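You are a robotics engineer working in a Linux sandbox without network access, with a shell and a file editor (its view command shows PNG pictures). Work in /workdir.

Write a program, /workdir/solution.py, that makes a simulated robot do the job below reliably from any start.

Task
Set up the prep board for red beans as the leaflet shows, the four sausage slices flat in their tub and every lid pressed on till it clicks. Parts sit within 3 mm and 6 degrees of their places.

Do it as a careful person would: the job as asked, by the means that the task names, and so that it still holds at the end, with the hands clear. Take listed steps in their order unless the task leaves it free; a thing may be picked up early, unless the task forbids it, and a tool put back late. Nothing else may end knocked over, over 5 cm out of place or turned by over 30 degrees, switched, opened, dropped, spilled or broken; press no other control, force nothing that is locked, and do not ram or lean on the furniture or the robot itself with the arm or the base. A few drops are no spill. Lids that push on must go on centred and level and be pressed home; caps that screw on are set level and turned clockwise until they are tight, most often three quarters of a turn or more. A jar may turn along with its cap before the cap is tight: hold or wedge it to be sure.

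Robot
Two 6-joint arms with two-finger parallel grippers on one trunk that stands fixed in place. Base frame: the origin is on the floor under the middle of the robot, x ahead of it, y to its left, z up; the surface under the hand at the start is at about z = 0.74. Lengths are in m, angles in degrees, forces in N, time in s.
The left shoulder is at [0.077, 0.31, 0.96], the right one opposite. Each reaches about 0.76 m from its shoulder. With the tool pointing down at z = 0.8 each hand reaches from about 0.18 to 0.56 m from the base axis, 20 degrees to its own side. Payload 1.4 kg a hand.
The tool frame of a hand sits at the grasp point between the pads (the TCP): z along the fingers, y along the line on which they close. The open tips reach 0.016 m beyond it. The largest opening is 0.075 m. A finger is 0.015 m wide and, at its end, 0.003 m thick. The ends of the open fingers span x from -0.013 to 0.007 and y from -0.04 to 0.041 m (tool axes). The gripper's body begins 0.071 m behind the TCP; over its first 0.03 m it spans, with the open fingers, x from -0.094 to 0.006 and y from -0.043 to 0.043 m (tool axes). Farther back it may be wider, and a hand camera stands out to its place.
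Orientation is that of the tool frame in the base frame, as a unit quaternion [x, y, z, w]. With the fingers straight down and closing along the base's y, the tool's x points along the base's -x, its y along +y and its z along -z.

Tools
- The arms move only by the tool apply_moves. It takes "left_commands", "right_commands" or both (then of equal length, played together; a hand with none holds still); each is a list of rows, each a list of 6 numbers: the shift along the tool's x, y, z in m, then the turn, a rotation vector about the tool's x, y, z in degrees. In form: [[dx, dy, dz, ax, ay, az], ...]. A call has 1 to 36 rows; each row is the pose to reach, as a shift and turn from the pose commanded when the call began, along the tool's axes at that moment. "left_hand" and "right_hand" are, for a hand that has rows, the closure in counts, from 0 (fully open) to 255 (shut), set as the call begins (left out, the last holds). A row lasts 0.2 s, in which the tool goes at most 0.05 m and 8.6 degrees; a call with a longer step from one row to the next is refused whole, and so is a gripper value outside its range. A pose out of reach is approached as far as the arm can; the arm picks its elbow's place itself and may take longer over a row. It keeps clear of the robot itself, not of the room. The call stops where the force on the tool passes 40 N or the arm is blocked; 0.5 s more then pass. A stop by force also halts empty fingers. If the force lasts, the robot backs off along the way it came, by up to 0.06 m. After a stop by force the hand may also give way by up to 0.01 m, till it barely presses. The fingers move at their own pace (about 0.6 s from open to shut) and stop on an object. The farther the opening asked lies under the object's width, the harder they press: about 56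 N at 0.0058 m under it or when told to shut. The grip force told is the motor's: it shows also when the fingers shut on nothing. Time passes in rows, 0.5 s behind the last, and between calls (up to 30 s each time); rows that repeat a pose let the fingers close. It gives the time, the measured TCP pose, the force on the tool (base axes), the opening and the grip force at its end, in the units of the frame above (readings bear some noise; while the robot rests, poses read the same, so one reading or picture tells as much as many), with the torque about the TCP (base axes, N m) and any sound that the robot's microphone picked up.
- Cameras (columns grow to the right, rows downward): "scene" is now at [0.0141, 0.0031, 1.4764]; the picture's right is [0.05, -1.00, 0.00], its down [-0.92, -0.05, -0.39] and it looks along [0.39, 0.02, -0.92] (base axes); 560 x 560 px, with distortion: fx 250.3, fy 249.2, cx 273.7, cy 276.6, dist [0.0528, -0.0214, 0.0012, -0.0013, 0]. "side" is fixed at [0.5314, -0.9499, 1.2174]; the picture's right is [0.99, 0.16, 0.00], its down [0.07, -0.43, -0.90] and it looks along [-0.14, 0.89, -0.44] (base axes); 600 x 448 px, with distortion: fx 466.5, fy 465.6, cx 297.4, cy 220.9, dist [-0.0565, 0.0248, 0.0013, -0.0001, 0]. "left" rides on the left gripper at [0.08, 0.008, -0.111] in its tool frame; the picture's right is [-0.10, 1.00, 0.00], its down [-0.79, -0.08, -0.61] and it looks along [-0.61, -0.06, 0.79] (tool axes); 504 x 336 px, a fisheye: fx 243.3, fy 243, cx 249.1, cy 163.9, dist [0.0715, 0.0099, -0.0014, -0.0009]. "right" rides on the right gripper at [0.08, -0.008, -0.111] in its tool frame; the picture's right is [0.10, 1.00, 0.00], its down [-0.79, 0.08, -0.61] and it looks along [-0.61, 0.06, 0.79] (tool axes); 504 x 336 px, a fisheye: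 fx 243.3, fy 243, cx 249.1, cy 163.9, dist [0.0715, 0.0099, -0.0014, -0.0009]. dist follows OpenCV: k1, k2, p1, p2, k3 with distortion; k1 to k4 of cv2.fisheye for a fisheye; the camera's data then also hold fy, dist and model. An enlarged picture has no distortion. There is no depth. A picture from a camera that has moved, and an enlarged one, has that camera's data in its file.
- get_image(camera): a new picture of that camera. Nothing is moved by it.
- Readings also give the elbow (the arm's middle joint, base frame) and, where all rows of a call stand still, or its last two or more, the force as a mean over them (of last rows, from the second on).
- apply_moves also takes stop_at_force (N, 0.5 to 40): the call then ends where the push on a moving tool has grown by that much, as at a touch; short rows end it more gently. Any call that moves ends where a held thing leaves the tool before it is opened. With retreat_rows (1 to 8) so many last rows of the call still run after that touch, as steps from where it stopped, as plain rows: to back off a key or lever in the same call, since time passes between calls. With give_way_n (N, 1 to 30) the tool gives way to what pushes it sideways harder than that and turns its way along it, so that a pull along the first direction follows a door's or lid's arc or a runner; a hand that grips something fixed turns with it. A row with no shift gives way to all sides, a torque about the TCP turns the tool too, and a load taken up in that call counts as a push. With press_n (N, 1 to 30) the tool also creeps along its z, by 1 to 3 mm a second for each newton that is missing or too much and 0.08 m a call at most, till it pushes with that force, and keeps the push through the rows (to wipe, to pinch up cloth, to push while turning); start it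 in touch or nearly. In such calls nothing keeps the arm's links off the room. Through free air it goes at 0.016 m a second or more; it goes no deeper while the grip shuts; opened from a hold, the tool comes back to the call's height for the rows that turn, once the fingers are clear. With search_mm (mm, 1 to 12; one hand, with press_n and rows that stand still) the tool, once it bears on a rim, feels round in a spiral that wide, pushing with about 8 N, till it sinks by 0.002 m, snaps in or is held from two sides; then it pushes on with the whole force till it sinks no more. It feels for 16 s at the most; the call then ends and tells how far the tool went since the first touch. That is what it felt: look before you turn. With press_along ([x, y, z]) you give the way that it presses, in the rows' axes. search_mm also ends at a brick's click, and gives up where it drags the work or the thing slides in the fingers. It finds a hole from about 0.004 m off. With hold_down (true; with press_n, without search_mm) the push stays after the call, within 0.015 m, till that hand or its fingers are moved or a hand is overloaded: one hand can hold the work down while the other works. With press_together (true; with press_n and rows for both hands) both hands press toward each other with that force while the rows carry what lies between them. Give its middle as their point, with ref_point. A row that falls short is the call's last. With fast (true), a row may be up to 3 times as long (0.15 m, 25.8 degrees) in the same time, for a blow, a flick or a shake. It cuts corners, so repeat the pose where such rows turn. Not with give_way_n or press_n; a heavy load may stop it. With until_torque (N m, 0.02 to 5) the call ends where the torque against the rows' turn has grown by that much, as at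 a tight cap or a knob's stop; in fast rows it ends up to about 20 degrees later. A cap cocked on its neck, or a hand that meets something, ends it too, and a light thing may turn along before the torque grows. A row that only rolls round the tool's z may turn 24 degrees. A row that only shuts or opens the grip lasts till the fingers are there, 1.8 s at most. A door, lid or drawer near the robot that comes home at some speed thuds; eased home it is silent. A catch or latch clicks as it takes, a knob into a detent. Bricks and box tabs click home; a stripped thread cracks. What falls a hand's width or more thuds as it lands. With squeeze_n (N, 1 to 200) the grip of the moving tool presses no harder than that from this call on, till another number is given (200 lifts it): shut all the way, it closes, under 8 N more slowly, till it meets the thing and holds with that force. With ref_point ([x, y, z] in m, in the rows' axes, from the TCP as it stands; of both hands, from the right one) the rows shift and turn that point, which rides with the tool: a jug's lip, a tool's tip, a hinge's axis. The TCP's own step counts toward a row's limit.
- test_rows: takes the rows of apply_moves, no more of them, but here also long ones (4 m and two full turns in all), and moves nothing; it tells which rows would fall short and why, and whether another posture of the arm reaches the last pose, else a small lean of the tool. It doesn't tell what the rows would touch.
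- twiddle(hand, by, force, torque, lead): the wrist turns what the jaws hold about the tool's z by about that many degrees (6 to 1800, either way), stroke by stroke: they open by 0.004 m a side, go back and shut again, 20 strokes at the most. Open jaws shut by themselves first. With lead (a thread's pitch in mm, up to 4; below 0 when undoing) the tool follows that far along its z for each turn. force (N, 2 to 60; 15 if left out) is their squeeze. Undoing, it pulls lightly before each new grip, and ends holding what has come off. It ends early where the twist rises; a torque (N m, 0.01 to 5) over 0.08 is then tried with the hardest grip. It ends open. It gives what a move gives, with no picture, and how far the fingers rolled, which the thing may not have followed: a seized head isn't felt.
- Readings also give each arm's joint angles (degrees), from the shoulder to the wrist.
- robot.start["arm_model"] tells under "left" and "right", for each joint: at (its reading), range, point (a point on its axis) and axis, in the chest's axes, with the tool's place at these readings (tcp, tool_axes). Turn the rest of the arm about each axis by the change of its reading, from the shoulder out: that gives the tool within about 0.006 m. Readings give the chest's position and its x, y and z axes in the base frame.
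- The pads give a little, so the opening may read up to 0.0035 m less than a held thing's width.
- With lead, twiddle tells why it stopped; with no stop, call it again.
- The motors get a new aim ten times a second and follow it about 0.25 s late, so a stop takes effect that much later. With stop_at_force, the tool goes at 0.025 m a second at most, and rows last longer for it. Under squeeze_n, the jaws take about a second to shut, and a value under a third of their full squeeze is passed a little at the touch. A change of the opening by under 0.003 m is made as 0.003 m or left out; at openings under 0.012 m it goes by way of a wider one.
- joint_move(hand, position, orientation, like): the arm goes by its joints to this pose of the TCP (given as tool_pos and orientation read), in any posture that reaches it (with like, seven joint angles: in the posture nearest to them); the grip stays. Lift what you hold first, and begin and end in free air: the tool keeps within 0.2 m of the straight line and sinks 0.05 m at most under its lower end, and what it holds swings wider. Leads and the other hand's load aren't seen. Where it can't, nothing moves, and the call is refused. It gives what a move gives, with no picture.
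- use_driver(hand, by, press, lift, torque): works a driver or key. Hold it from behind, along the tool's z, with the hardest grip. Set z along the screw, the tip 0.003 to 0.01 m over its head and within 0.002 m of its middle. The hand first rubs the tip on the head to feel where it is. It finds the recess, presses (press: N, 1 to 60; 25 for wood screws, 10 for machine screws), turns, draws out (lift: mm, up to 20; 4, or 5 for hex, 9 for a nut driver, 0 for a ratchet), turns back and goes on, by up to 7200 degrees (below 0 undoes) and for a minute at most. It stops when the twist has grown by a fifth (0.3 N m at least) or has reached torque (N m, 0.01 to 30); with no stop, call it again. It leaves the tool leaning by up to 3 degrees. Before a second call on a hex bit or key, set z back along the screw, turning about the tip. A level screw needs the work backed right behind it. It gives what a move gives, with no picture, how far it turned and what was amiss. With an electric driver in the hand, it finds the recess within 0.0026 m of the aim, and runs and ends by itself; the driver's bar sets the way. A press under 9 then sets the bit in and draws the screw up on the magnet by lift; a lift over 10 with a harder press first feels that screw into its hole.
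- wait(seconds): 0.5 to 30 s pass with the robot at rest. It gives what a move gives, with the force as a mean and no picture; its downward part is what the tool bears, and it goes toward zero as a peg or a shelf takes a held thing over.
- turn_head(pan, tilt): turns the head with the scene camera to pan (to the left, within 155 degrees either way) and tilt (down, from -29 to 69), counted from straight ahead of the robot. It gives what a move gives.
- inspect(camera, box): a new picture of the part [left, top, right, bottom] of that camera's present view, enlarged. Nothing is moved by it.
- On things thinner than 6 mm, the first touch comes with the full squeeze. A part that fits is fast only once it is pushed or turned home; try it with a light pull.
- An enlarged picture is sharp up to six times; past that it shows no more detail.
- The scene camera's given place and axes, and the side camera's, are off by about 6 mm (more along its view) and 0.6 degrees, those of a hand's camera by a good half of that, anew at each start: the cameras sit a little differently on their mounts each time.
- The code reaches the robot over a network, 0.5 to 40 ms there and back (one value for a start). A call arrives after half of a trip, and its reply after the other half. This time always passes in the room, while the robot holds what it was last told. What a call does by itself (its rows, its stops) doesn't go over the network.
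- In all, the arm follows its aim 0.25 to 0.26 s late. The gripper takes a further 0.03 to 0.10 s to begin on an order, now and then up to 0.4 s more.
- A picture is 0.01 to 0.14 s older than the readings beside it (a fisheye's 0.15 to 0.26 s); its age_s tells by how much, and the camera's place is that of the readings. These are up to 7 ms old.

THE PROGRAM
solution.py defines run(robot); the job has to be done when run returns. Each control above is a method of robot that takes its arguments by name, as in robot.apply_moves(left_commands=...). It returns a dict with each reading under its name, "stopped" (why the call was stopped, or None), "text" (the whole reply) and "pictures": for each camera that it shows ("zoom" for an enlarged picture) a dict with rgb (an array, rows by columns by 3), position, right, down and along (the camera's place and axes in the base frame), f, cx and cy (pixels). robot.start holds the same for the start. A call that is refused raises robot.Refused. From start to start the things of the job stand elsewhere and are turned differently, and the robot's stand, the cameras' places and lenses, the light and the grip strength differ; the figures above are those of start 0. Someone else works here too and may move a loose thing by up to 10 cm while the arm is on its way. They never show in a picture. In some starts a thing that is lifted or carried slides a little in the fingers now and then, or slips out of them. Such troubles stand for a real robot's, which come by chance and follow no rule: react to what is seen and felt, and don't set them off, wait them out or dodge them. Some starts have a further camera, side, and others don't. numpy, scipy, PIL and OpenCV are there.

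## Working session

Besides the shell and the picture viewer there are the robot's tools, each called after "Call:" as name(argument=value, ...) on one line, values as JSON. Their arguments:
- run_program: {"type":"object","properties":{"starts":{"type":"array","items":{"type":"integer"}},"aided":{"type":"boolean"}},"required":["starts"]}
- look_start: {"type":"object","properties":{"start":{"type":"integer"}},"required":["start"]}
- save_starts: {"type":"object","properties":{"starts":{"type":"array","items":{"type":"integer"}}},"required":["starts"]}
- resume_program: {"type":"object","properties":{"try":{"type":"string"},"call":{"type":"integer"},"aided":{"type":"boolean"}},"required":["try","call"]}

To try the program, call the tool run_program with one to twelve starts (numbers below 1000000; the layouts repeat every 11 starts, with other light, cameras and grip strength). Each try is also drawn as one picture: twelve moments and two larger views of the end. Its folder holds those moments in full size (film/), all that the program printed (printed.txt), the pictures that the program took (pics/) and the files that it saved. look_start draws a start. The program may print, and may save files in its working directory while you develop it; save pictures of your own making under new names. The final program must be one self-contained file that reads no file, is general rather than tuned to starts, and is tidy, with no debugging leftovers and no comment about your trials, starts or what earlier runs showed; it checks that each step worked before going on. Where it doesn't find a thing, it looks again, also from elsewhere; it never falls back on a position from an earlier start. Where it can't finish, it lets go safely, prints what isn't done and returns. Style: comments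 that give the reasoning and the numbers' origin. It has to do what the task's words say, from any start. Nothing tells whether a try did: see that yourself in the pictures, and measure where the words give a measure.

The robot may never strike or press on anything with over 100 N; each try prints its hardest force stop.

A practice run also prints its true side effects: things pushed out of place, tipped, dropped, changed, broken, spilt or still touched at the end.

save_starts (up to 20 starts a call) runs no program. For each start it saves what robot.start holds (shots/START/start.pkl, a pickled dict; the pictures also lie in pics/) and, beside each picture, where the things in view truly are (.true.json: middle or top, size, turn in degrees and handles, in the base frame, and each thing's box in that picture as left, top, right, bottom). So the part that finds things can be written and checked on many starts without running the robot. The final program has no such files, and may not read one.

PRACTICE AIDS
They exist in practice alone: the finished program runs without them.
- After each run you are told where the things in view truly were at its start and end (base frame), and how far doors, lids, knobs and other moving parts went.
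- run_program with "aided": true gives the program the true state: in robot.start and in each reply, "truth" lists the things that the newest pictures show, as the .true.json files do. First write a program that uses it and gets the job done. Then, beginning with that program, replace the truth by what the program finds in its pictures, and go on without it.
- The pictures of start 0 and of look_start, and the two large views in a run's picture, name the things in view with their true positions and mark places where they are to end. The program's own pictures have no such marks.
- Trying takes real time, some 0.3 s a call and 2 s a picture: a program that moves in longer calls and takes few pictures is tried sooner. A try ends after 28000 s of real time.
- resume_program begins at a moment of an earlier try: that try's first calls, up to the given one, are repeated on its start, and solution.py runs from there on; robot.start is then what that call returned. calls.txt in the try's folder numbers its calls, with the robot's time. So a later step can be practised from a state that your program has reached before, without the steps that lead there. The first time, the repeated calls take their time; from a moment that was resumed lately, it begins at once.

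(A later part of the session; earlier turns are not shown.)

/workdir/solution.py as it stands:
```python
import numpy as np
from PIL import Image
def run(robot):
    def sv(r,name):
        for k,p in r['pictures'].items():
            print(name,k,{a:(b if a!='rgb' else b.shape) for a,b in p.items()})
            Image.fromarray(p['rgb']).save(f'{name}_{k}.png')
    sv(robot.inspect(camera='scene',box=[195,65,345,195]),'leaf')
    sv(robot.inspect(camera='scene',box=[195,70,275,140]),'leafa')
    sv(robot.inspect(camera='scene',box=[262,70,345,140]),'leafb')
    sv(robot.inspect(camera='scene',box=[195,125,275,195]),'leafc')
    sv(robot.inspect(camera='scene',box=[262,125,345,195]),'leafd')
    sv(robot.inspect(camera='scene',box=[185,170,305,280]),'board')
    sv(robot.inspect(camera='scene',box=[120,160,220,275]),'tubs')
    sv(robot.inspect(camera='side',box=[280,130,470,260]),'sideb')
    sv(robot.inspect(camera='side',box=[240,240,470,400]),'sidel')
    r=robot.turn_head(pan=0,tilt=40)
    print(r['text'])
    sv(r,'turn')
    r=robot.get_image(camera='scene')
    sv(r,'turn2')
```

View /workdir/pics/leaf4.png

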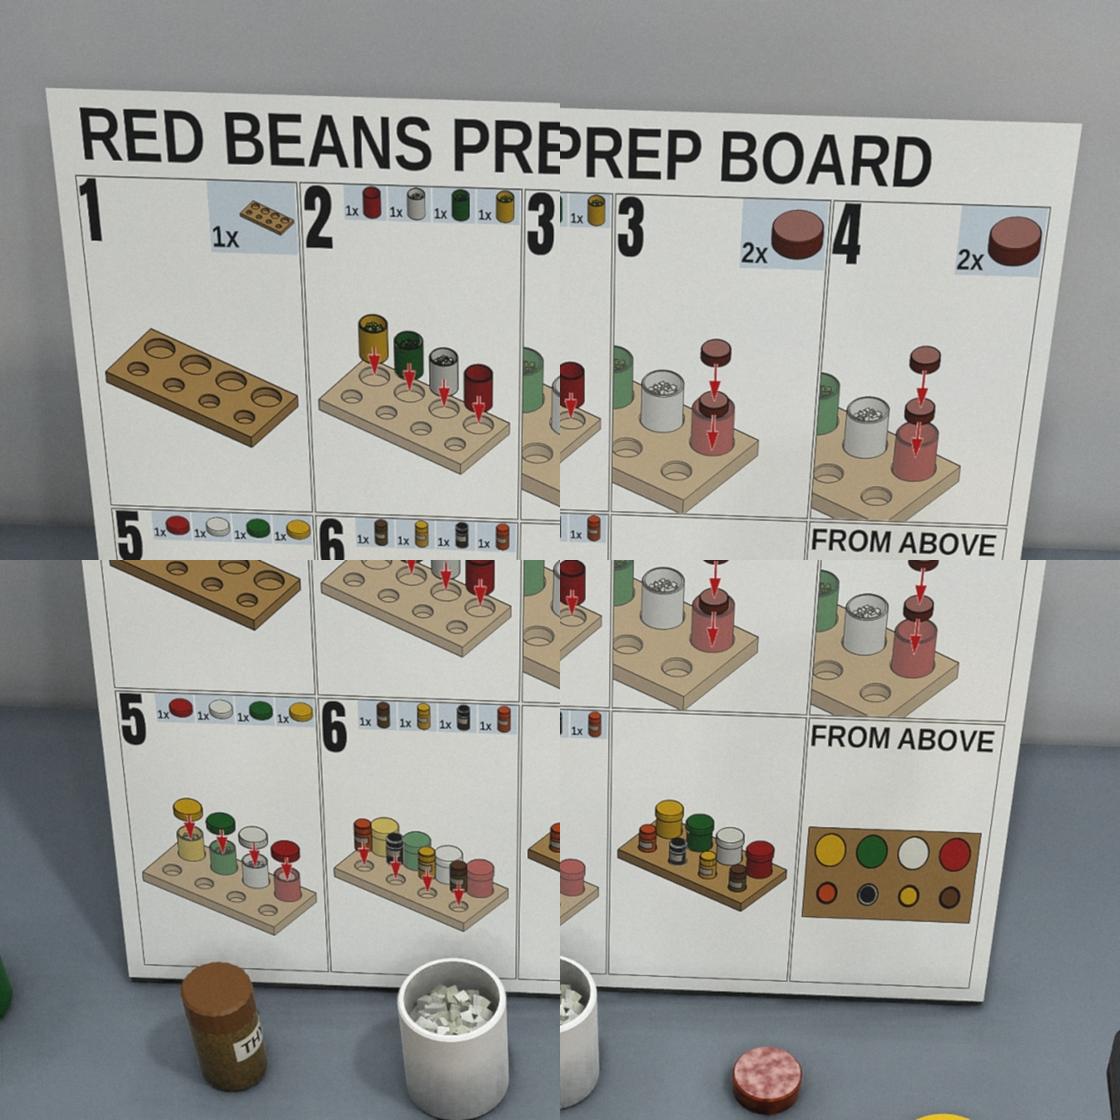

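View /workdir/pics/parts4.png

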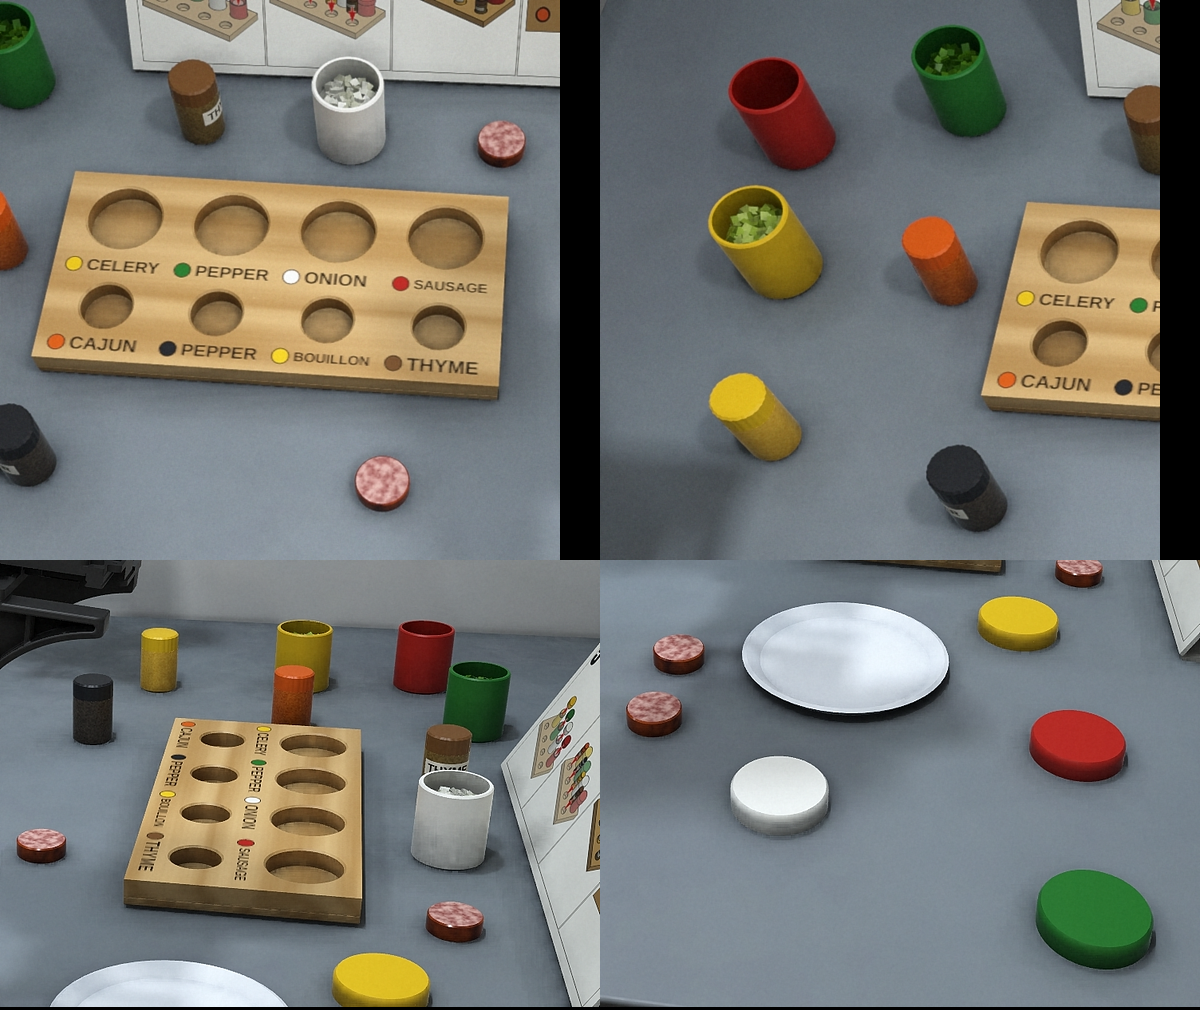

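```bash
cd /workdir && python3 -c "
from PIL import Image, ImageDraw
import pickle
for part,rng in enumerate([range(0,6),range(6,12),range(12,18)]):
    o=Image.new('RGB',(1600,1500))
    for i,s in enumerate(rng):
        d=pickle.load(open(f'shots/{s}/start.pkl','rb'))
        m=Image.fromarray(d['pictures']['scene']['rgb']).crop((80,60,480,310)).resize((800,500),Image.LANCZOS)
        ImageDraw.Draw(m).text((5,5),str(s),fill='red')
        o.paste(m,((i%2)*800,(i//2)*500))
    o.save(f'pics/lay{part}.png')
"
python3 - <<'EOF'
import json,glob,pickle
for s in range(20):
    T={}
    for f in glob.glob(f'/workdir/shots/{s}/pics/*.true.json'):
        for t in json.load(open(f))['things']:
            T[(t['name'],tuple(t['centre']))]=t
    d=pickle.load(open(f'/workdir/shots/{s}/start.pkl','rb'))
    print(s,d['left_tool_pos'],d['right_tool_pos'],d['head pan, tilt'],d['chest position'],d['pictures']['scene']['position'],d['pictures']['scene']['f'],d['pictures']['left']['f'],d['pictures']['left']['rgb'].shape)
    if s<13: print('    ','; '.join(f"{k[0].replace('thick sausage ','').replace(' seasoning','')} {k[1][0]:.3f},{k[1][1]:.3f}"+(f",{k[1][2]} yaw{t['yaw']} {t['size']}" if 'board' in k[0] else '') for k,t in sorted(T.items())))
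EOF
```

```text
0 [0.2717, 0.447, 1.0136] [0.3433, -0.1951, 0.9616] [2.9, 67.1] [-0.0, 0.0, 0.96] [0.0141 0.0031 1.4764] 250.3 243.3 (336, 504, 3)
     black pepper jar 0.362,0.289; bouillon jar 0.407,0.439; cajun jar 0.539,0.341; celery tub 0.547,0.467; onion tub 0.661,0.087; pepper tub 0.704,0.358; prep board 0.515,0.129,0.751 yaw-91.0 [0.33, 0.164, 0.022]; sausage tub 0.665,0.484; slice 0.356,-0.288; slice 0.357,-0.212; slice 0.357,0.043; slice 0.657,-0.032; thyme jar 0.666,0.206; tub lid 0.452,-0.359; tub lid 0.604,-0.127; tub lid 0.632,-0.434
1 [0.3508, 0.1801, 0.9615] [0.2589, -0.0862, 1.015] [7.6, 57.2] [0.0001, -0.0001, 0.96] [0.0263 0.0096 1.488 ] 270.0 243.3 (336, 504, 3)
     black pepper jar 0.503,0.392; bouillon jar 0.500,0.460; cajun jar 0.470,0.537; celery tub 0.423,0.383; onion tub 0.686,0.367; pepper tub 0.387,0.503; prep board 0.567,0.129,0.751 yaw-90.0 [0.33, 0.164, 0.022]; sausage tub 0.373,0.243; slice 0.337,0.139; slice 0.356,-0.111; slice 0.429,-0.405; slice 0.694,0.161; thyme jar 0.688,0.041; tub lid 0.675,-0.100; tub lid 0.685,-0.248; tub lid 0.791,-0.362
2 [0.2871, 0.42, 0.9599] [0.2929, -0.1604, 0.9992] [-3.4, 62.3] [-0.0, -0.0, 0.9602] [ 0.0206 -0.004   1.4818] 278.4 243.3 (336, 504, 3)
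     black pepper jar 0.760,0.238; bouillon jar 0.668,0.069; cajun jar 0.476,0.198; celery tub 0.343,0.364; onion tub 0.707,0.389; pepper tub 0.366,0.140; prep board 0.431,-0.012,0.751 yaw-176.0 [0.33, 0.164, 0.022]; sausage tub 0.490,0.407; slice 0.304,-0.309; slice 0.516,-0.517; slice 0.617,-0.290; slice 0.664,-0.119; thyme jar 0.639,0.278; tub lid 0.393,-0.471; tub lid 0.563,-0.445; tub lid 0.735,-0.446
3 [0.2664, 0.4536, 0.9619] [0.3545, -0.1737, 0.9628] [1.8, 61.5] [0.0001, 0.0001, 0.96] [0.0217 0.0021 1.4826] 242.7 243.3 (336, 504, 3)
     black pepper jar 0.692,0.145; bouillon jar 0.459,0.495; cajun jar 0.511,0.308; celery tub 0.694,0.233; onion tub 0.664,0.383; pepper tub 0.363,0.323; prep board 0.449,-0.002,0.751 yaw6.0 [0.33, 0.164, 0.022]; sausage tub 0.462,0.158; slice 0.390,-0.283; slice 0.553,-0.261; slice 0.585,-0.352; slice 0.673,-0.024; thyme jar 0.364,0.194; tub lid 0.444,-0.392; tub lid 0.674,-0.238; tub lid 0.751,-0.393
4 [0.2814, 0.4335, 0.9613] [0.3475, -0.1878, 0.963] [-0.2, 59.9] [0.0002, 0.0001, 0.96] [ 2.3700e-02 -2.0000e-04  1.4845e+00] 270.3 243.3 (336, 504, 3)
     black pepper jar 0.512,0.477; bouillon jar 0.292,0.267; cajun jar 0.527,0.173; celery tub 0.506,0.371; onion tub 0.615,0.158; pepper tub 0.375,0.213; prep board 0.457,-0.002,0.751 yaw-6.0 [0.33, 0.164, 0.022]; sausage tub 0.724,0.371; slice 0.384,-0.144; slice 0.464,-0.400; slice 0.536,-0.244; slice 0.647,-0.153; thyme jar 0.642,0.364; tub lid 0.282,-0.265; tub lid 0.676,-0.396; tub lid 0.734,-0.506
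5 [0.2647, 0.4557, 0.9584] [0.2557, -0.4678, 0.9612] [-2.8, 54.4] [0.0002, 0.0, 0.9599] [ 0.03   -0.0037  1.4917] 240.8 243.3 (336, 504, 3)
     black pepper jar 0.446,0.475; bouillon jar 0.742,0.253; cajun jar 0.398,0.339; celery tub 0.663,0.318; onion tub 0.538,0.357; pepper tub 0.561,0.249; prep board 0.453,0.022,0.751 yaw37.0 [0.33, 0.164, 0.022]; sausage tub 0.472,0.273; slice 0.299,-0.291; slice 0.510,-0.263; slice 0.519,-0.420; slice 0.613,-0.198; thyme jar 0.368,0.256; tub lid 0.419,-0.481; tub lid 0.528,-0.546; tub lid 0.692,-0.366
6 [0.3035, 0.3863, 0.9566] [0.2981, -0.2584, 0.9972] [-10.1, 62.8] [-0.0001, 0.0, 0.9599] [ 0.0191 -0.0116  1.4812] 240.5 243.3 (336, 504, 3)
     black pepper jar 0.727,0.255; bouillon jar 0.640,-0.052; cajun jar 0.682,0.120; celery tub 0.595,0.295; onion tub 0.505,0.123; pepper tub 0.412,0.343; prep board 0.516,-0.118,0.751 yaw-89.0 [0.33, 0.164, 0.022]; sausage tub 0.367,0.144; slice 0.255,-0.303; slice 0.314,-0.176; slice 0.364,-0.515; slice 0.601,-0.327; thyme jar 0.356,0.034; tub lid 0.332,-0.254; tub lid 0.482,-0.523; tub lid 0.613,-0.468
7 [0.2972, 0.404, 1.0005] [0.3017, -0.2536, 1.0326] [-6.6, 56.2] [0.0001, -0.0001, 0.96] [ 0.0275 -0.0086  1.4892] 260.4 243.3 (336, 504, 3)
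     black pepper jar 0.615,0.208; bouillon jar 0.565,0.351; cajun jar 0.382,0.194; celery tub 0.696,0.233; onion tub 0.563,-0.146; pepper tub 0.400,0.330; prep board 0.438,0.044,0.751 yaw-172.0 [0.33, 0.164, 0.022]; sausage tub 0.634,0.423; slice 0.290,-0.276; slice 0.431,-0.125; slice 0.442,-0.305; slice 0.523,-0.488; thyme jar 0.531,0.210; tub lid 0.387,-0.481; tub lid 0.644,-0.267; tub lid 0.751,-0.373
8 [0.2682, 0.4521, 0.961] [0.3134, -0.1191, 0.9628] [10.6, 51.8] [0.0, 0.0001, 0.9601] [0.0316 0.0145 1.4951] 258.9 243.3 (336, 504, 3)
     black pepper jar 0.468,0.242; bouillon jar 0.396,0.593; cajun jar 0.642,0.602; celery tub 0.784,0.445; onion tub 0.392,0.373; pepper tub 0.677,0.241; prep board 0.448,0.091,0.751 yaw175.0 [0.33, 0.164, 0.022]; sausage tub 0.458,0.511; slice 0.417,-0.253; slice 0.536,-0.166; slice 0.562,-0.411; slice 0.667,0.026; thyme jar 0.667,0.096; tub lid 0.531,-0.307; tub lid 0.687,-0.379; tub lid 0.707,-0.073
9 [0.2985, 0.3999, 0.9598] [0.2079, -0.513, 0.9834] [-6.6, 55.9] [-0.0001, 0.0002, 0.96] [ 0.028  -0.0085  1.4896] 244.5 243.3 (336, 504, 3)
     black pepper jar 0.558,0.160; bouillon jar 0.667,0.222; cajun jar 0.320,0.236; celery tub 0.582,0.080; onion tub 0.353,0.129; pepper tub 0.521,0.341; prep board 0.514,-0.135,0.751 yaw-94.0 [0.33, 0.164, 0.022]; sausage tub 0.469,0.117; slice 0.332,-0.344; slice 0.358,-0.003; slice 0.435,-0.531; slice 0.747,-0.425; thyme jar 0.508,0.254; tub lid 0.497,-0.652; tub lid 0.608,-0.650; tub lid 0.611,-0.369
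10 [0.2525, 0.4669, 0.9996] [0.318, -0.0995, 0.9621] [2.3, 61.7] [-0.0001, -0.0001, 0.96] [0.0215 0.0028 1.4824] 262.0 243.3 (336, 504, 3)
     black pepper jar 0.499,0.332; bouillon jar 0.606,0.375; cajun jar 0.726,0.520; celery tub 0.700,0.425; onion tub 0.650,0.196; pepper tub 0.361,0.310; prep board 0.509,0.085,0.751 yaw-88.0 [0.33, 0.164, 0.022]; sausage tub 0.593,0.528; slice 0.294,0.109; slice 0.366,0.076; slice 0.419,-0.144; slice 0.496,-0.301; thyme jar 0.494,0.497; tub lid 0.380,-0.379; tub lid 0.641,-0.389; tub lid 0.657,-0.123
11 [0.2704, 0.4466, 0.9931] [0.3112, -0.1249, 0.9618] [4.6, 62.2] [0.0002, -0.0001, 0.96] [0.0205 0.0054 1.4818] 245.8 243.3 (336, 504, 3)
     black pepper jar 0.362,0.289; bouillon jar 0.407,0.439; cajun jar 0.539,0.342; celery tub 0.547,0.467; onion tub 0.661,0.087; pepper tub 0.704,0.359; prep board 0.515,0.129,0.751 yaw-91.0 [0.33, 0.164, 0.022]; sausage tub 0.665,0.484; slice 0.356,-0.288; slice 0.357,-0.211; slice 0.357,0.043; slice 0.657,-0.032; thyme jar 0.666,0.206; tub lid 0.452,-0.359; tub lid 0.604,-0.127; tub lid 0.633,-0.434
12 [0.2969, 0.1521, 1.0088] [0.3107, -0.1218, 0.9621] [7.0, 56.2] [0.0, 0.0001, 0.96] [0.0276 0.0091 1.4893] 241.6 243.3 (336, 504, 3)
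     black pepper jar 0.503,0.392; bouillon jar 0.500,0.460; cajun jar 0.470,0.537; celery tub 0.424,0.383; onion tub 0.686,0.367; pepper tub 0.387,0.503; prep board 0.567,0.129,0.751 yaw-90.0 [0.33, 0.164, 0.022]; sausage tub 0.373,0.243; slice 0.337,0.139; slice 0.356,-0.111; slice 0.429,-0.405; slice 0.694,0.161; thyme jar 0.688,0.041; tub lid 0.675,-0.100; tub lid 0.684,-0.248; tub lid 0.791,-0.363
13 [0.2887, 0.4213, 0.98] [0.3126, -0.2408, 0.9867] [-5.0, 66.2] [-0.0001, -0.0, 0.96] [ 0.0153 -0.0054  1.4774] 236.7 243.3 (336, 504, 3)
14 [0.2662, 0.4533, 0.9616] [0.2955, -0.1552, 1.0237] [4.7, 65.4] [0.0001, -0.0001, 0.96] [0.0163 0.0052 1.4782] 248.2 243.3 (336, 504, 3)
15 [0.2814, 0.4333, 0.9613] [0.2907, -0.1641, 0.9892] [4.6, 52.0] [0.0001, 0.0, 0.9599] [0.0325 0.0062 1.4949] 235.8 243.3 (336, 504, 3)
16 [0.2654, 0.4563, 0.9598] [0.2545, -0.4659, 1.0182] [0.8, 68.1] [-0.0002, -0.0, 0.96] [1.3000e-02 9.0000e-04 1.4755e+00] 244.9 243.3 (336, 504, 3)
17 [0.3025, 0.3858, 0.9562] [0.3119, -0.3171, 0.9614] [-7.9, 53.8] [-0.0001, -0.0, 0.96] [ 0.0301 -0.0105  1.4925] 265.7 243.3 (336, 504, 3)
18 [0.295, 0.4026, 0.9609] [0.3154, -0.2366, 0.9628] [-5.5, 57.8] [-0.0, 0.0, 0.9599] [ 0.0259 -0.007   1.4872] 293.3 243.3 (336, 504, 3)
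19 [0.2693, 0.4535, 0.9611] [0.3114, -0.1241, 0.9625] [8.2, 64.0] [-0.0001, 0.0, 0.9601] [0.0179 0.0092 1.4798] 237.9 243.3 (336, 504, 3)
```

View /workdir/pics/lay0.png

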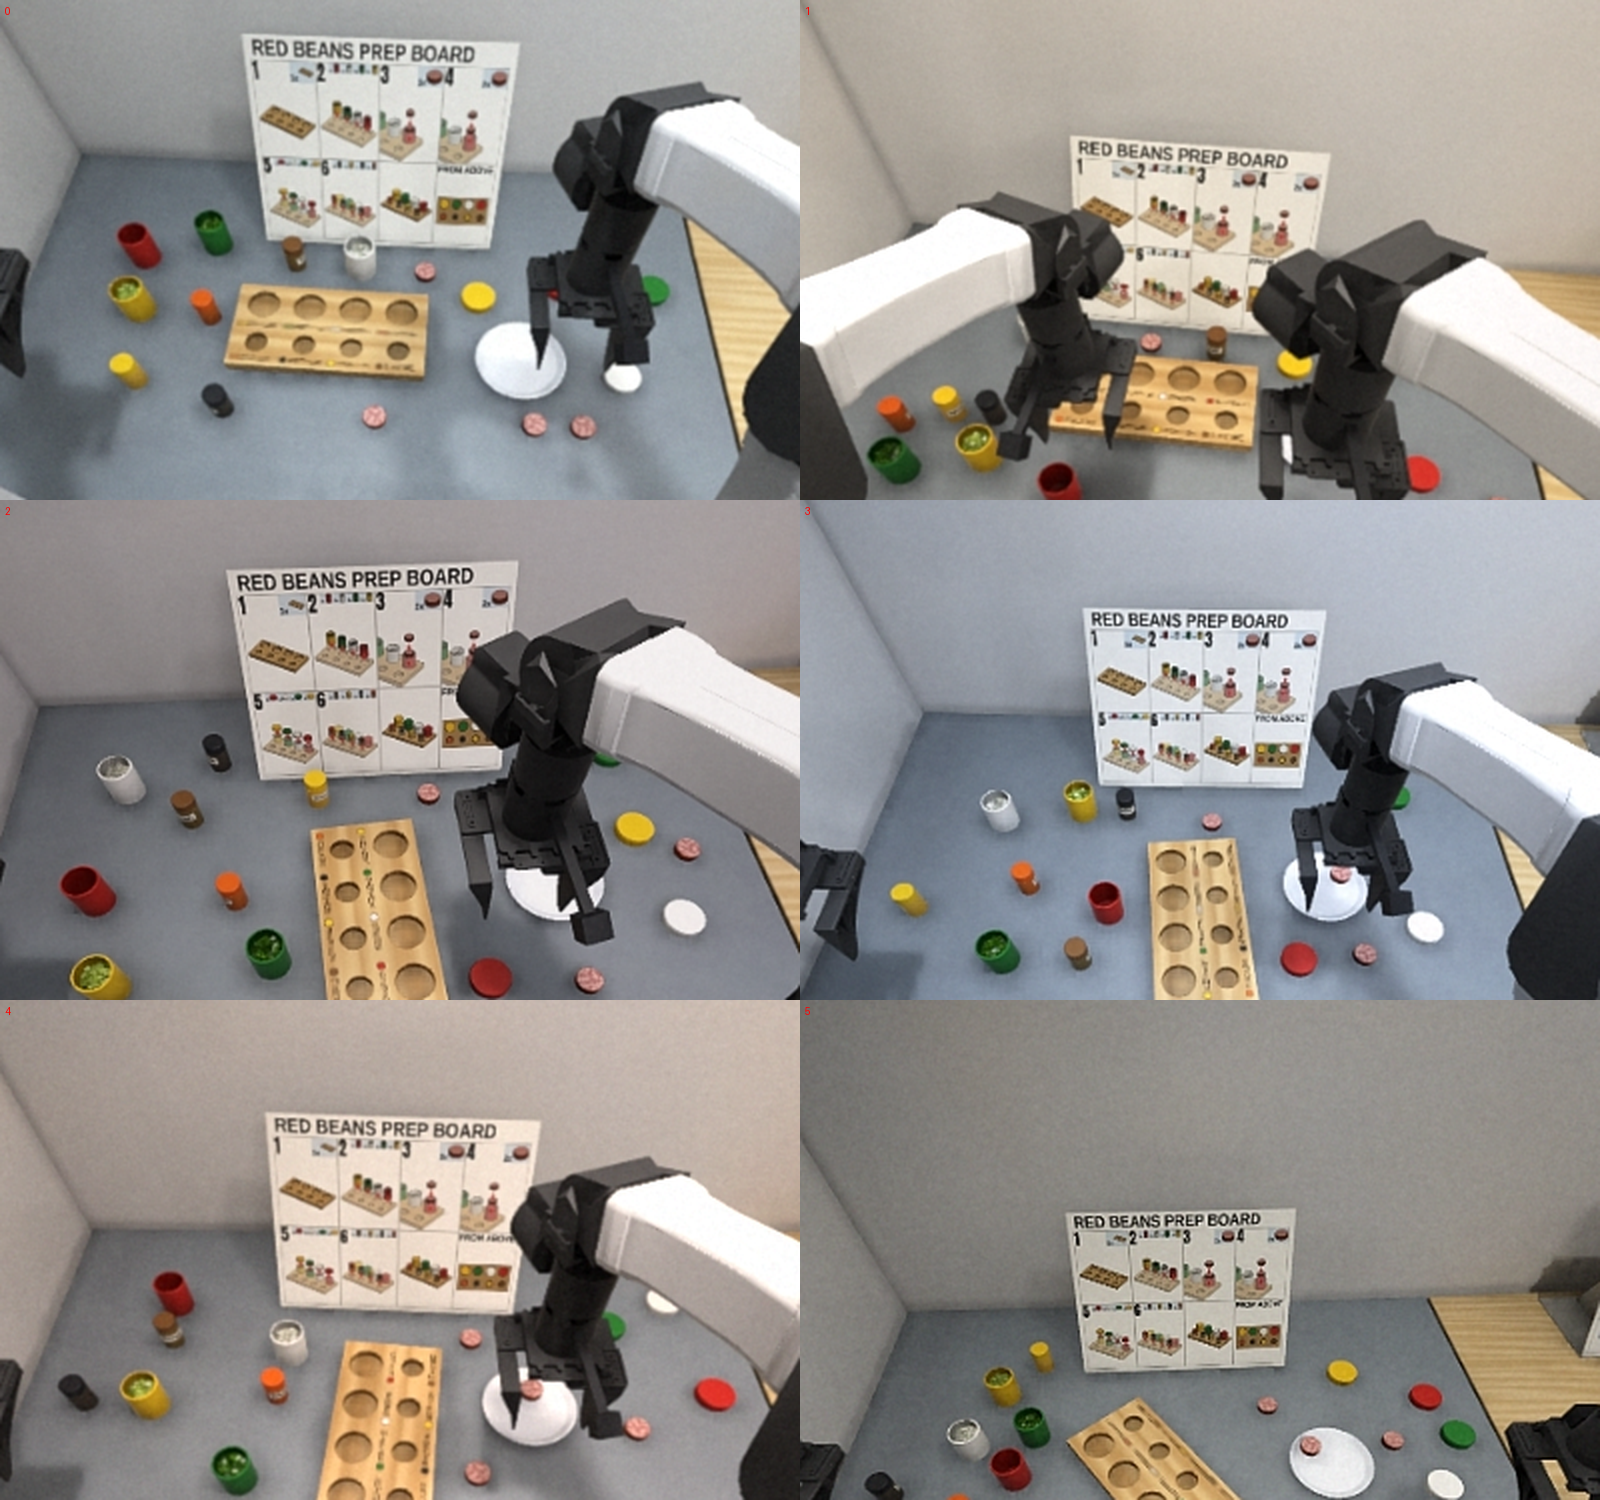

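View /workdir/pics/lay1.png

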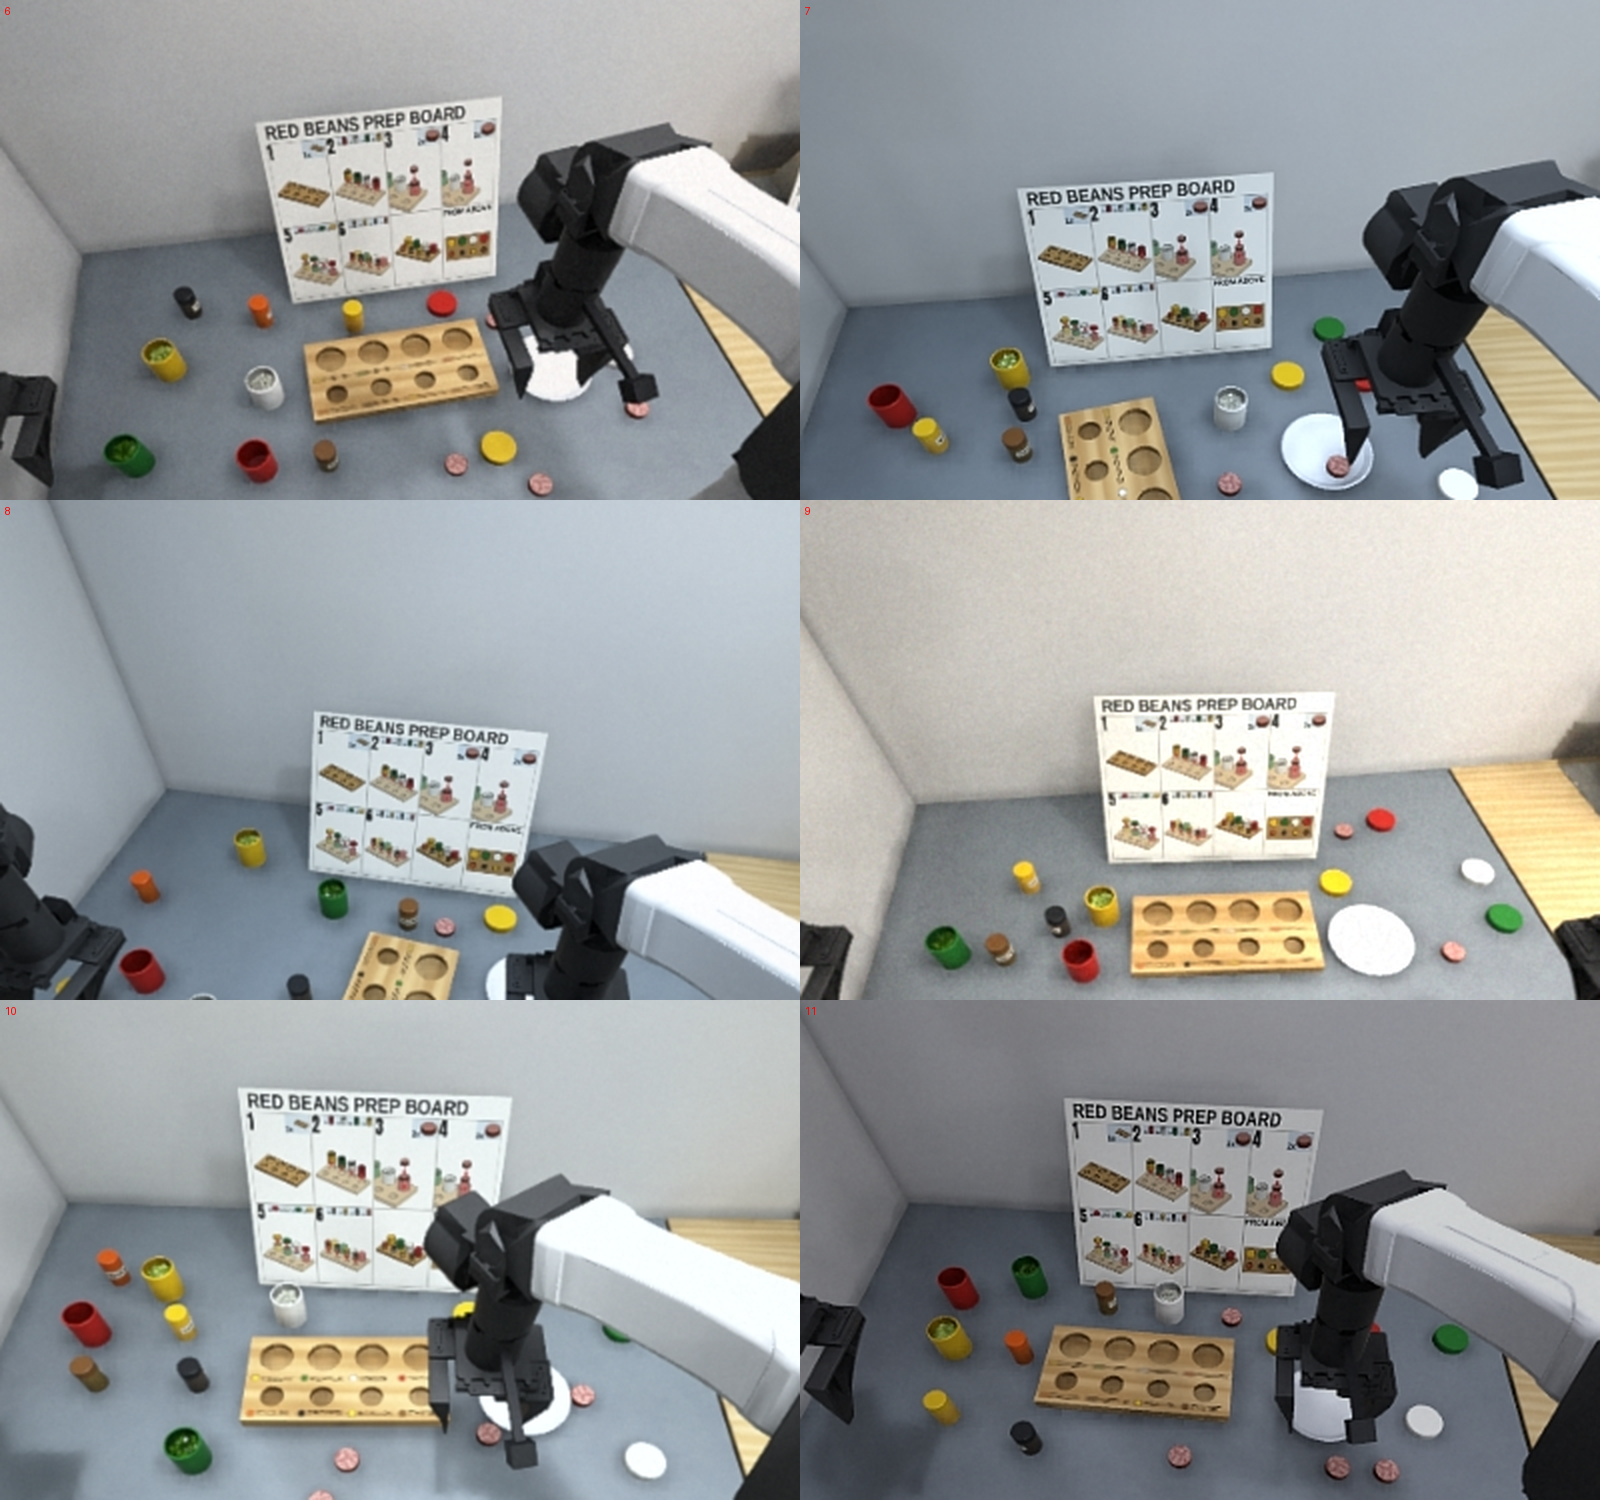

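```bash
cd /workdir && cat > k0.py <<'EOF'
import pickle,numpy as np
from scipy.spatial.transform import Rotation as Ro
np.set_printoptions(precision=4,suppress=True,linewidth=200)
for s in (0,5,9):
  d=pickle.load(open(f'shots/{s}/start.pkl','rb'))
  for h in ('left','right'):
    m=d['arm_model'][h]
    P=np.array(m['point']+[m['tcp']]);A=np.array(m['axis']);T=np.array(m['tool_axes']).T
    ref=[0,0,0,0,0,90,0]
    for i in range(7):
        if i==2: continue
        R=Ro.from_rotvec(A[i]/np.linalg.norm(A[i])*np.radians(ref[i]-m['at'][i])).as_matrix()
        P[i+1:]=(P[i+1:]-P[i])@R.T+P[i];A[i+1:]=A[i+1:]@R.T;T=R@T
    print(s,h,m['range'][0]);print(np.c_[P[:7],A]);print(P[7],T.T.ravel())
EOF
python3 k0.py
```

```text
0 left [-148.0, 173.0]
[[ 0.06    0.3    -0.0409  0.      0.     -1.    ]
 [ 0.08    0.3    -0.      0.      1.      0.    ]
 [ 0.08    0.3    -0.      0.      0.      0.    ]
 [ 0.08    0.3     0.264   0.      1.      0.    ]
 [ 0.02    0.2999  0.5091  0.      1.     -0.    ]
 [-0.0195  0.3     0.5831 -1.0001  0.      0.0001]
 [ 0.02    0.3     0.6184 -0.0001 -0.     -1.    ]]
[0.064  0.3    0.7493] [ 1.     -0.     -0.     -0.      1.     -0.      0.0001  0.      1.    ]
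0 right [-148.0, 173.0]
[[ 0.06   -0.3    -0.0409  0.      0.      1.    ]
 [ 0.0801 -0.3     0.      0.0001  1.      0.    ]
 [ 0.0801 -0.3     0.      0.      0.      0.    ]
 [ 0.08   -0.3     0.264   0.0001  1.      0.    ]
 [ 0.02   -0.3     0.5089  0.0001  1.     -0.    ]
 [-0.0195 -0.3     0.583   1.     -0.0001 -0.0001]
 [ 0.02   -0.3     0.6182  0.0001 -0.      1.    ]]
[ 0.0641 -0.3     0.7492] [ 1.     -0.     -0.0002 -0.      1.     -0.      0.0001 -0.      1.    ]
5 left [-148.0, 173.0]
[[ 0.06    0.3    -0.0409  0.      0.     -1.    ]
 [ 0.08    0.3    -0.     -0.0001  1.      0.    ]
 [ 0.08    0.3    -0.      0.      0.      0.    ]
 [ 0.08    0.3     0.264  -0.0001  1.      0.    ]
 [ 0.0199  0.3     0.509  -0.0001  1.      0.    ]
 [-0.0196  0.3     0.583  -1.     -0.      0.    ]
 [ 0.0199  0.3     0.6183  0.      0.     -1.    ]]
[0.0639 0.3    0.7494] [ 1.      0.      0.     -0.      1.      0.0001 -0.     -0.      1.    ]
5 right [-148.0, 173.0]
[[ 0.06   -0.3    -0.0409  0.      0.      1.    ]
 [ 0.08   -0.3     0.     -0.      1.      0.    ]
 [ 0.08   -0.3     0.      0.      0.      0.    ]
 [ 0.08   -0.3     0.264  -0.      1.     -0.    ]
 [ 0.02   -0.3     0.509  -0.      1.      0.    ]
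 [-0.0196 -0.3     0.583   1.      0.      0.    ]
 [ 0.0199 -0.3     0.6183  0.     -0.      1.    ]]
[ 0.0639 -0.3     0.7493] [ 1.      0.      0.0001  0.      1.     -0.      0.     -0.      1.    ]
9 left [-148.0, 173.0]
[[ 0.06    0.3    -0.0409  0.      0.     -1.    ]
 [ 0.08    0.3     0.     -0.      1.      0.    ]
 [ 0.08    0.3     0.      0.      0.      0.    ]
 [ 0.08    0.3     0.264  -0.      1.      0.    ]
 [ 0.0201  0.3     0.5091 -0.      1.      0.    ]
 [-0.0194  0.3     0.583  -1.     -0.      0.0001]
 [ 0.0201  0.3     0.6184 -0.0001 -0.     -1.    ]]
[0.0641 0.3    0.7493] [ 1.      0.0001 -0.     -0.      1.      0.      0.0001  0.      1.    ]
9 right [-148.0, 173.0]
[[ 0.06   -0.3    -0.0409  0.      0.      1.    ]
 [ 0.08   -0.3     0.      0.      1.      0.    ]
 [ 0.08   -0.3     0.      0.      0.      0.    ]
 [ 0.08   -0.2999  0.264   0.      1.     -0.    ]
 [ 0.02   -0.2999  0.509   0.      1.     -0.    ]
 [-0.0195 -0.3     0.583   1.     -0.      0.0001]
 [ 0.02   -0.2999  0.6183 -0.0001  0.0001  1.    ]]
[ 0.0641 -0.2999  0.7492] [ 1.     -0.0001  0.      0.0001  1.     -0.0001 -0.0001  0.0001  1.    ]
```

```bash
mkdir -p /workdir/dev && cd /workdir/dev && cat > base0.py <<'EOF'
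import numpy as np, cv2, pickle, math
from scipy.spatial.transform import Rotation as Ro
np.set_printoptions(precision=4,suppress=True,linewidth=200)
def rx(a): c,s=math.cos(a),math.sin(a); return np.array([[1,0,0],[0,c,-s],[0,s,c]])
def ry(a): c,s=math.cos(a),math.sin(a); return np.array([[c,0,s],[0,1,0],[-s,0,c]])
def rz(a): c,s=math.cos(a),math.sin(a); return np.array([[c,-s,0],[s,c,0],[0,0,1]])
rad=math.radians
def rv(R): return Ro.from_matrix(R).as_rotvec()
def rm(v): return Ro.from_rotvec(v).as_matrix()
BASE={'left':np.array([.06,.3,.96]),'right':np.array([.06,-.3,.96])}
TOOL=np.array([.044,0,.1663])
def canon(h,q):
    q=np.radians(q); s=1 if h=='right' else -1
    return np.array([s*q[0],q[1],q[3],q[4],s*(q[5]-np.pi/2),s*q[6]])
def fk(h,a):
    R=rz(a[0]); p=BASE[h]+R@[.02,0,0]
    R=R@ry(a[1]); p=p+R@[0,0,.264]
    R=R@ry(a[2]); p=p+R@[-.06,0,.245]
    R=R@ry(a[3]); p=p+R@[0,0,.074]
    R=R@rx(a[4])@rz(a[5])
    return p+R@TOOL,R
def ik(h,p,R):
    w=p-R@TOOL-BASE[h]; a1=math.atan2(w[1],w[0]); M=rz(-a1)@R
    a5=-math.asin(np.clip(M[1,2],-1,1)); phi=math.atan2(M[0,2],M[2,2])%(2*np.pi); a6=math.atan2(M[1,0],M[1,1])
    r=math.hypot(w[0],w[1])-.02-.074*math.sin(phi); z=w[2]-.074*math.cos(phi)
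    d=math.hypot(r,z); L1=.264; L2=math.hypot(.06,.245)
    c=(d*d-L1*L1-L2*L2)/(2*L1*L2)
    if abs(c)>1: return None
    e=math.acos(c); a2=math.atan2(r,z)-math.atan2(L2*math.sin(e),L1+L2*c); a3=e+math.atan2(.06,.245)
    return np.array([a1,a2,a3,phi-a2-a3,a5,a6])
def ori(az,tilt=0,roll=0):
    return rz(rad(az))@ry(np.pi-rad(tilt))@rz(rad(roll))
class Dev:
    def __init__(s,robot):
        s.r=robot; s.last=robot.start; s.log=[]
        s.cmd={h:s.pose(h) for h in BASE}
    def pose(s,h):
        return np.array(s.last[h+'_tool_pos']),Ro.from_quat(s.last[h+'_orientation']).as_matrix()
    def q(s,h): return canon(h,s.last[h+'_joint angles'])
    def go(s,h,p,R,step=.035,astep=6.5,hold=0,**kw):
        p0,R0=s.cmd[h]; d=R0.T@(np.array(p)-p0); w=np.degrees(rv(R0.T@R))
        n=int(max(1,np.ceil(np.linalg.norm(d)/step),np.ceil(np.linalg.norm(w)/astep)))
        rows=[list(np.r_[d,w]*(i+1)/n) for i in range(n)]; rows+=[rows[-1]]*hold
        if 'grip' in kw: kw[h+'_hand']=kw.pop('grip')
        s.last=s.r.apply_moves(**{h+'_commands':rows},**kw)
        s.cmd[h]=(np.array(p,float),R)
        return s.last
    def rep(s,h,tag=''):
        p,R=s.pose(h); pc,Rc=s.cmd[h]; L=s.last
        print(f"{tag} t={L['time']} {h} p={p} err_mm={np.round((p-pc)*1e3,1)} rot={np.round(np.degrees(rv(R@Rc.T)),1)} F={L[h+'_contact_force']} w={L[h+'_width']} g={L[h+'_grip_force']} stop={L['stopped']} pics={list(L.get('pictures',{}))}")
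    def zoom(s,cam,box,name=None):
        r=s.r.inspect(camera=cam,box=[int(round(b)) for b in box]); p=r['pictures']['zoom']
        if name: cv2.imwrite(name+'.png',p['rgb'][...,::-1])
        return p
    def img(s,cam,name=None):
        r=s.r.get_image(camera=cam); p=r['pictures'][cam]
        if name: cv2.imwrite(name+'.png',p['rgb'][...,::-1])
        return p
def project(c,P,pos=None,Rc=None):
    P=np.atleast_2d(P); pos=c['position'] if pos is None else pos
    Rc=np.array([c['right'],c['down'],c['along']]).T if Rc is None else Rc
    X=(P-pos)@Rc; x,y=X[:,0]/X[:,2],X[:,1]/X[:,2]
    m=c.get('model')
    if m=='fisheye':
        r=np.hypot(X[:,0],X[:,1])+1e-12; t=np.arctan2(r,X[:,2]); k=c['dist']
        td=t*(1+k[0]*t**2+k[1]*t**4+k[2]*t**6+k[3]*t**8); x,y=X[:,0]/r*td,X[:,1]/r*td
    elif m=='radial':
        k=c['dist']; r2=x*x+y*y; g=1+k[0]*r2+k[1]*r2**2+k[4]*r2**3
        x,y=x*g+2*k[2]*x*y+k[3]*(r2+2*x*x),y*g+k[2]*(r2+2*y*y)+2*k[3]*x*y
    return np.c_[c['f']*x+c['cx'],c.get('fy',c['f'])*y+c['cy']]
def boxat(c,P,half):
    u=project(c,P)[0]; return [u[0]-half,u[1]-half,u[0]+half,u[1]+half]
EOF
cat > e1.py <<'EOF'
def run(robot):
    D=Dev(robot); side=robot.start['pictures']['side']
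    h='right'
    print(fk(h,D.q(h)),D.pose(h))
    r=D.go(h,[.35,-.35,.95],ori(0)); print(r['text']); print([k for k in r]); D.rep(h)
    r=robot.wait(seconds=1); D.last=r; D.rep(h)
    D.zoom('side',boxat(side,[.35,-.35,1.03],130),'g_side0')
    D.zoom('side',boxat(side,[.35,-.35,.98],55),'g_side0z')
    D.go(h,[.35,-.35,.95],ori(0,0,-90)); D.rep(h)
    D.zoom('side',boxat(side,[.35,-.35,1.03],130),'g_side1')
    D.zoom('side',boxat(side,[.35,-.35,.98],55),'g_side1z')
    D.go(h,[.35,-.35,.95],ori(0,0,90)); D.rep(h)
    D.zoom('side',boxat(side,[.35,-.35,1.03],130),'g_side2')
    D.zoom('side',boxat(side,[.35,-.35,.98],55),'g_side2z')
    D.go(h,[.35,-.35,.95],ori(0,0,0)); D.rep(h)
    for g in (64,128,192,255,0):
        D.go(h,[.35,-.35,.95],ori(0,0,0),grip=g,hold=2); D.rep(h,f'grip{g}')
    p=np.array([.35,-.35,.95])
    for ax in range(3):
        for k in [1]*6+[-1]*8:
            p=p+np.eye(3)[ax]*.001*k
            D.go(h,p,ori(0)); D.rep(h,f'ax{ax}')
EOF
cat > mk.sh <<'EOF'
#!/bin/bash
cd /workdir/dev && cat "$@" > ../solution.py
EOF
chmod +x mk.sh; ./mk.sh base0.py e1.py
```

```text
(no output)
```

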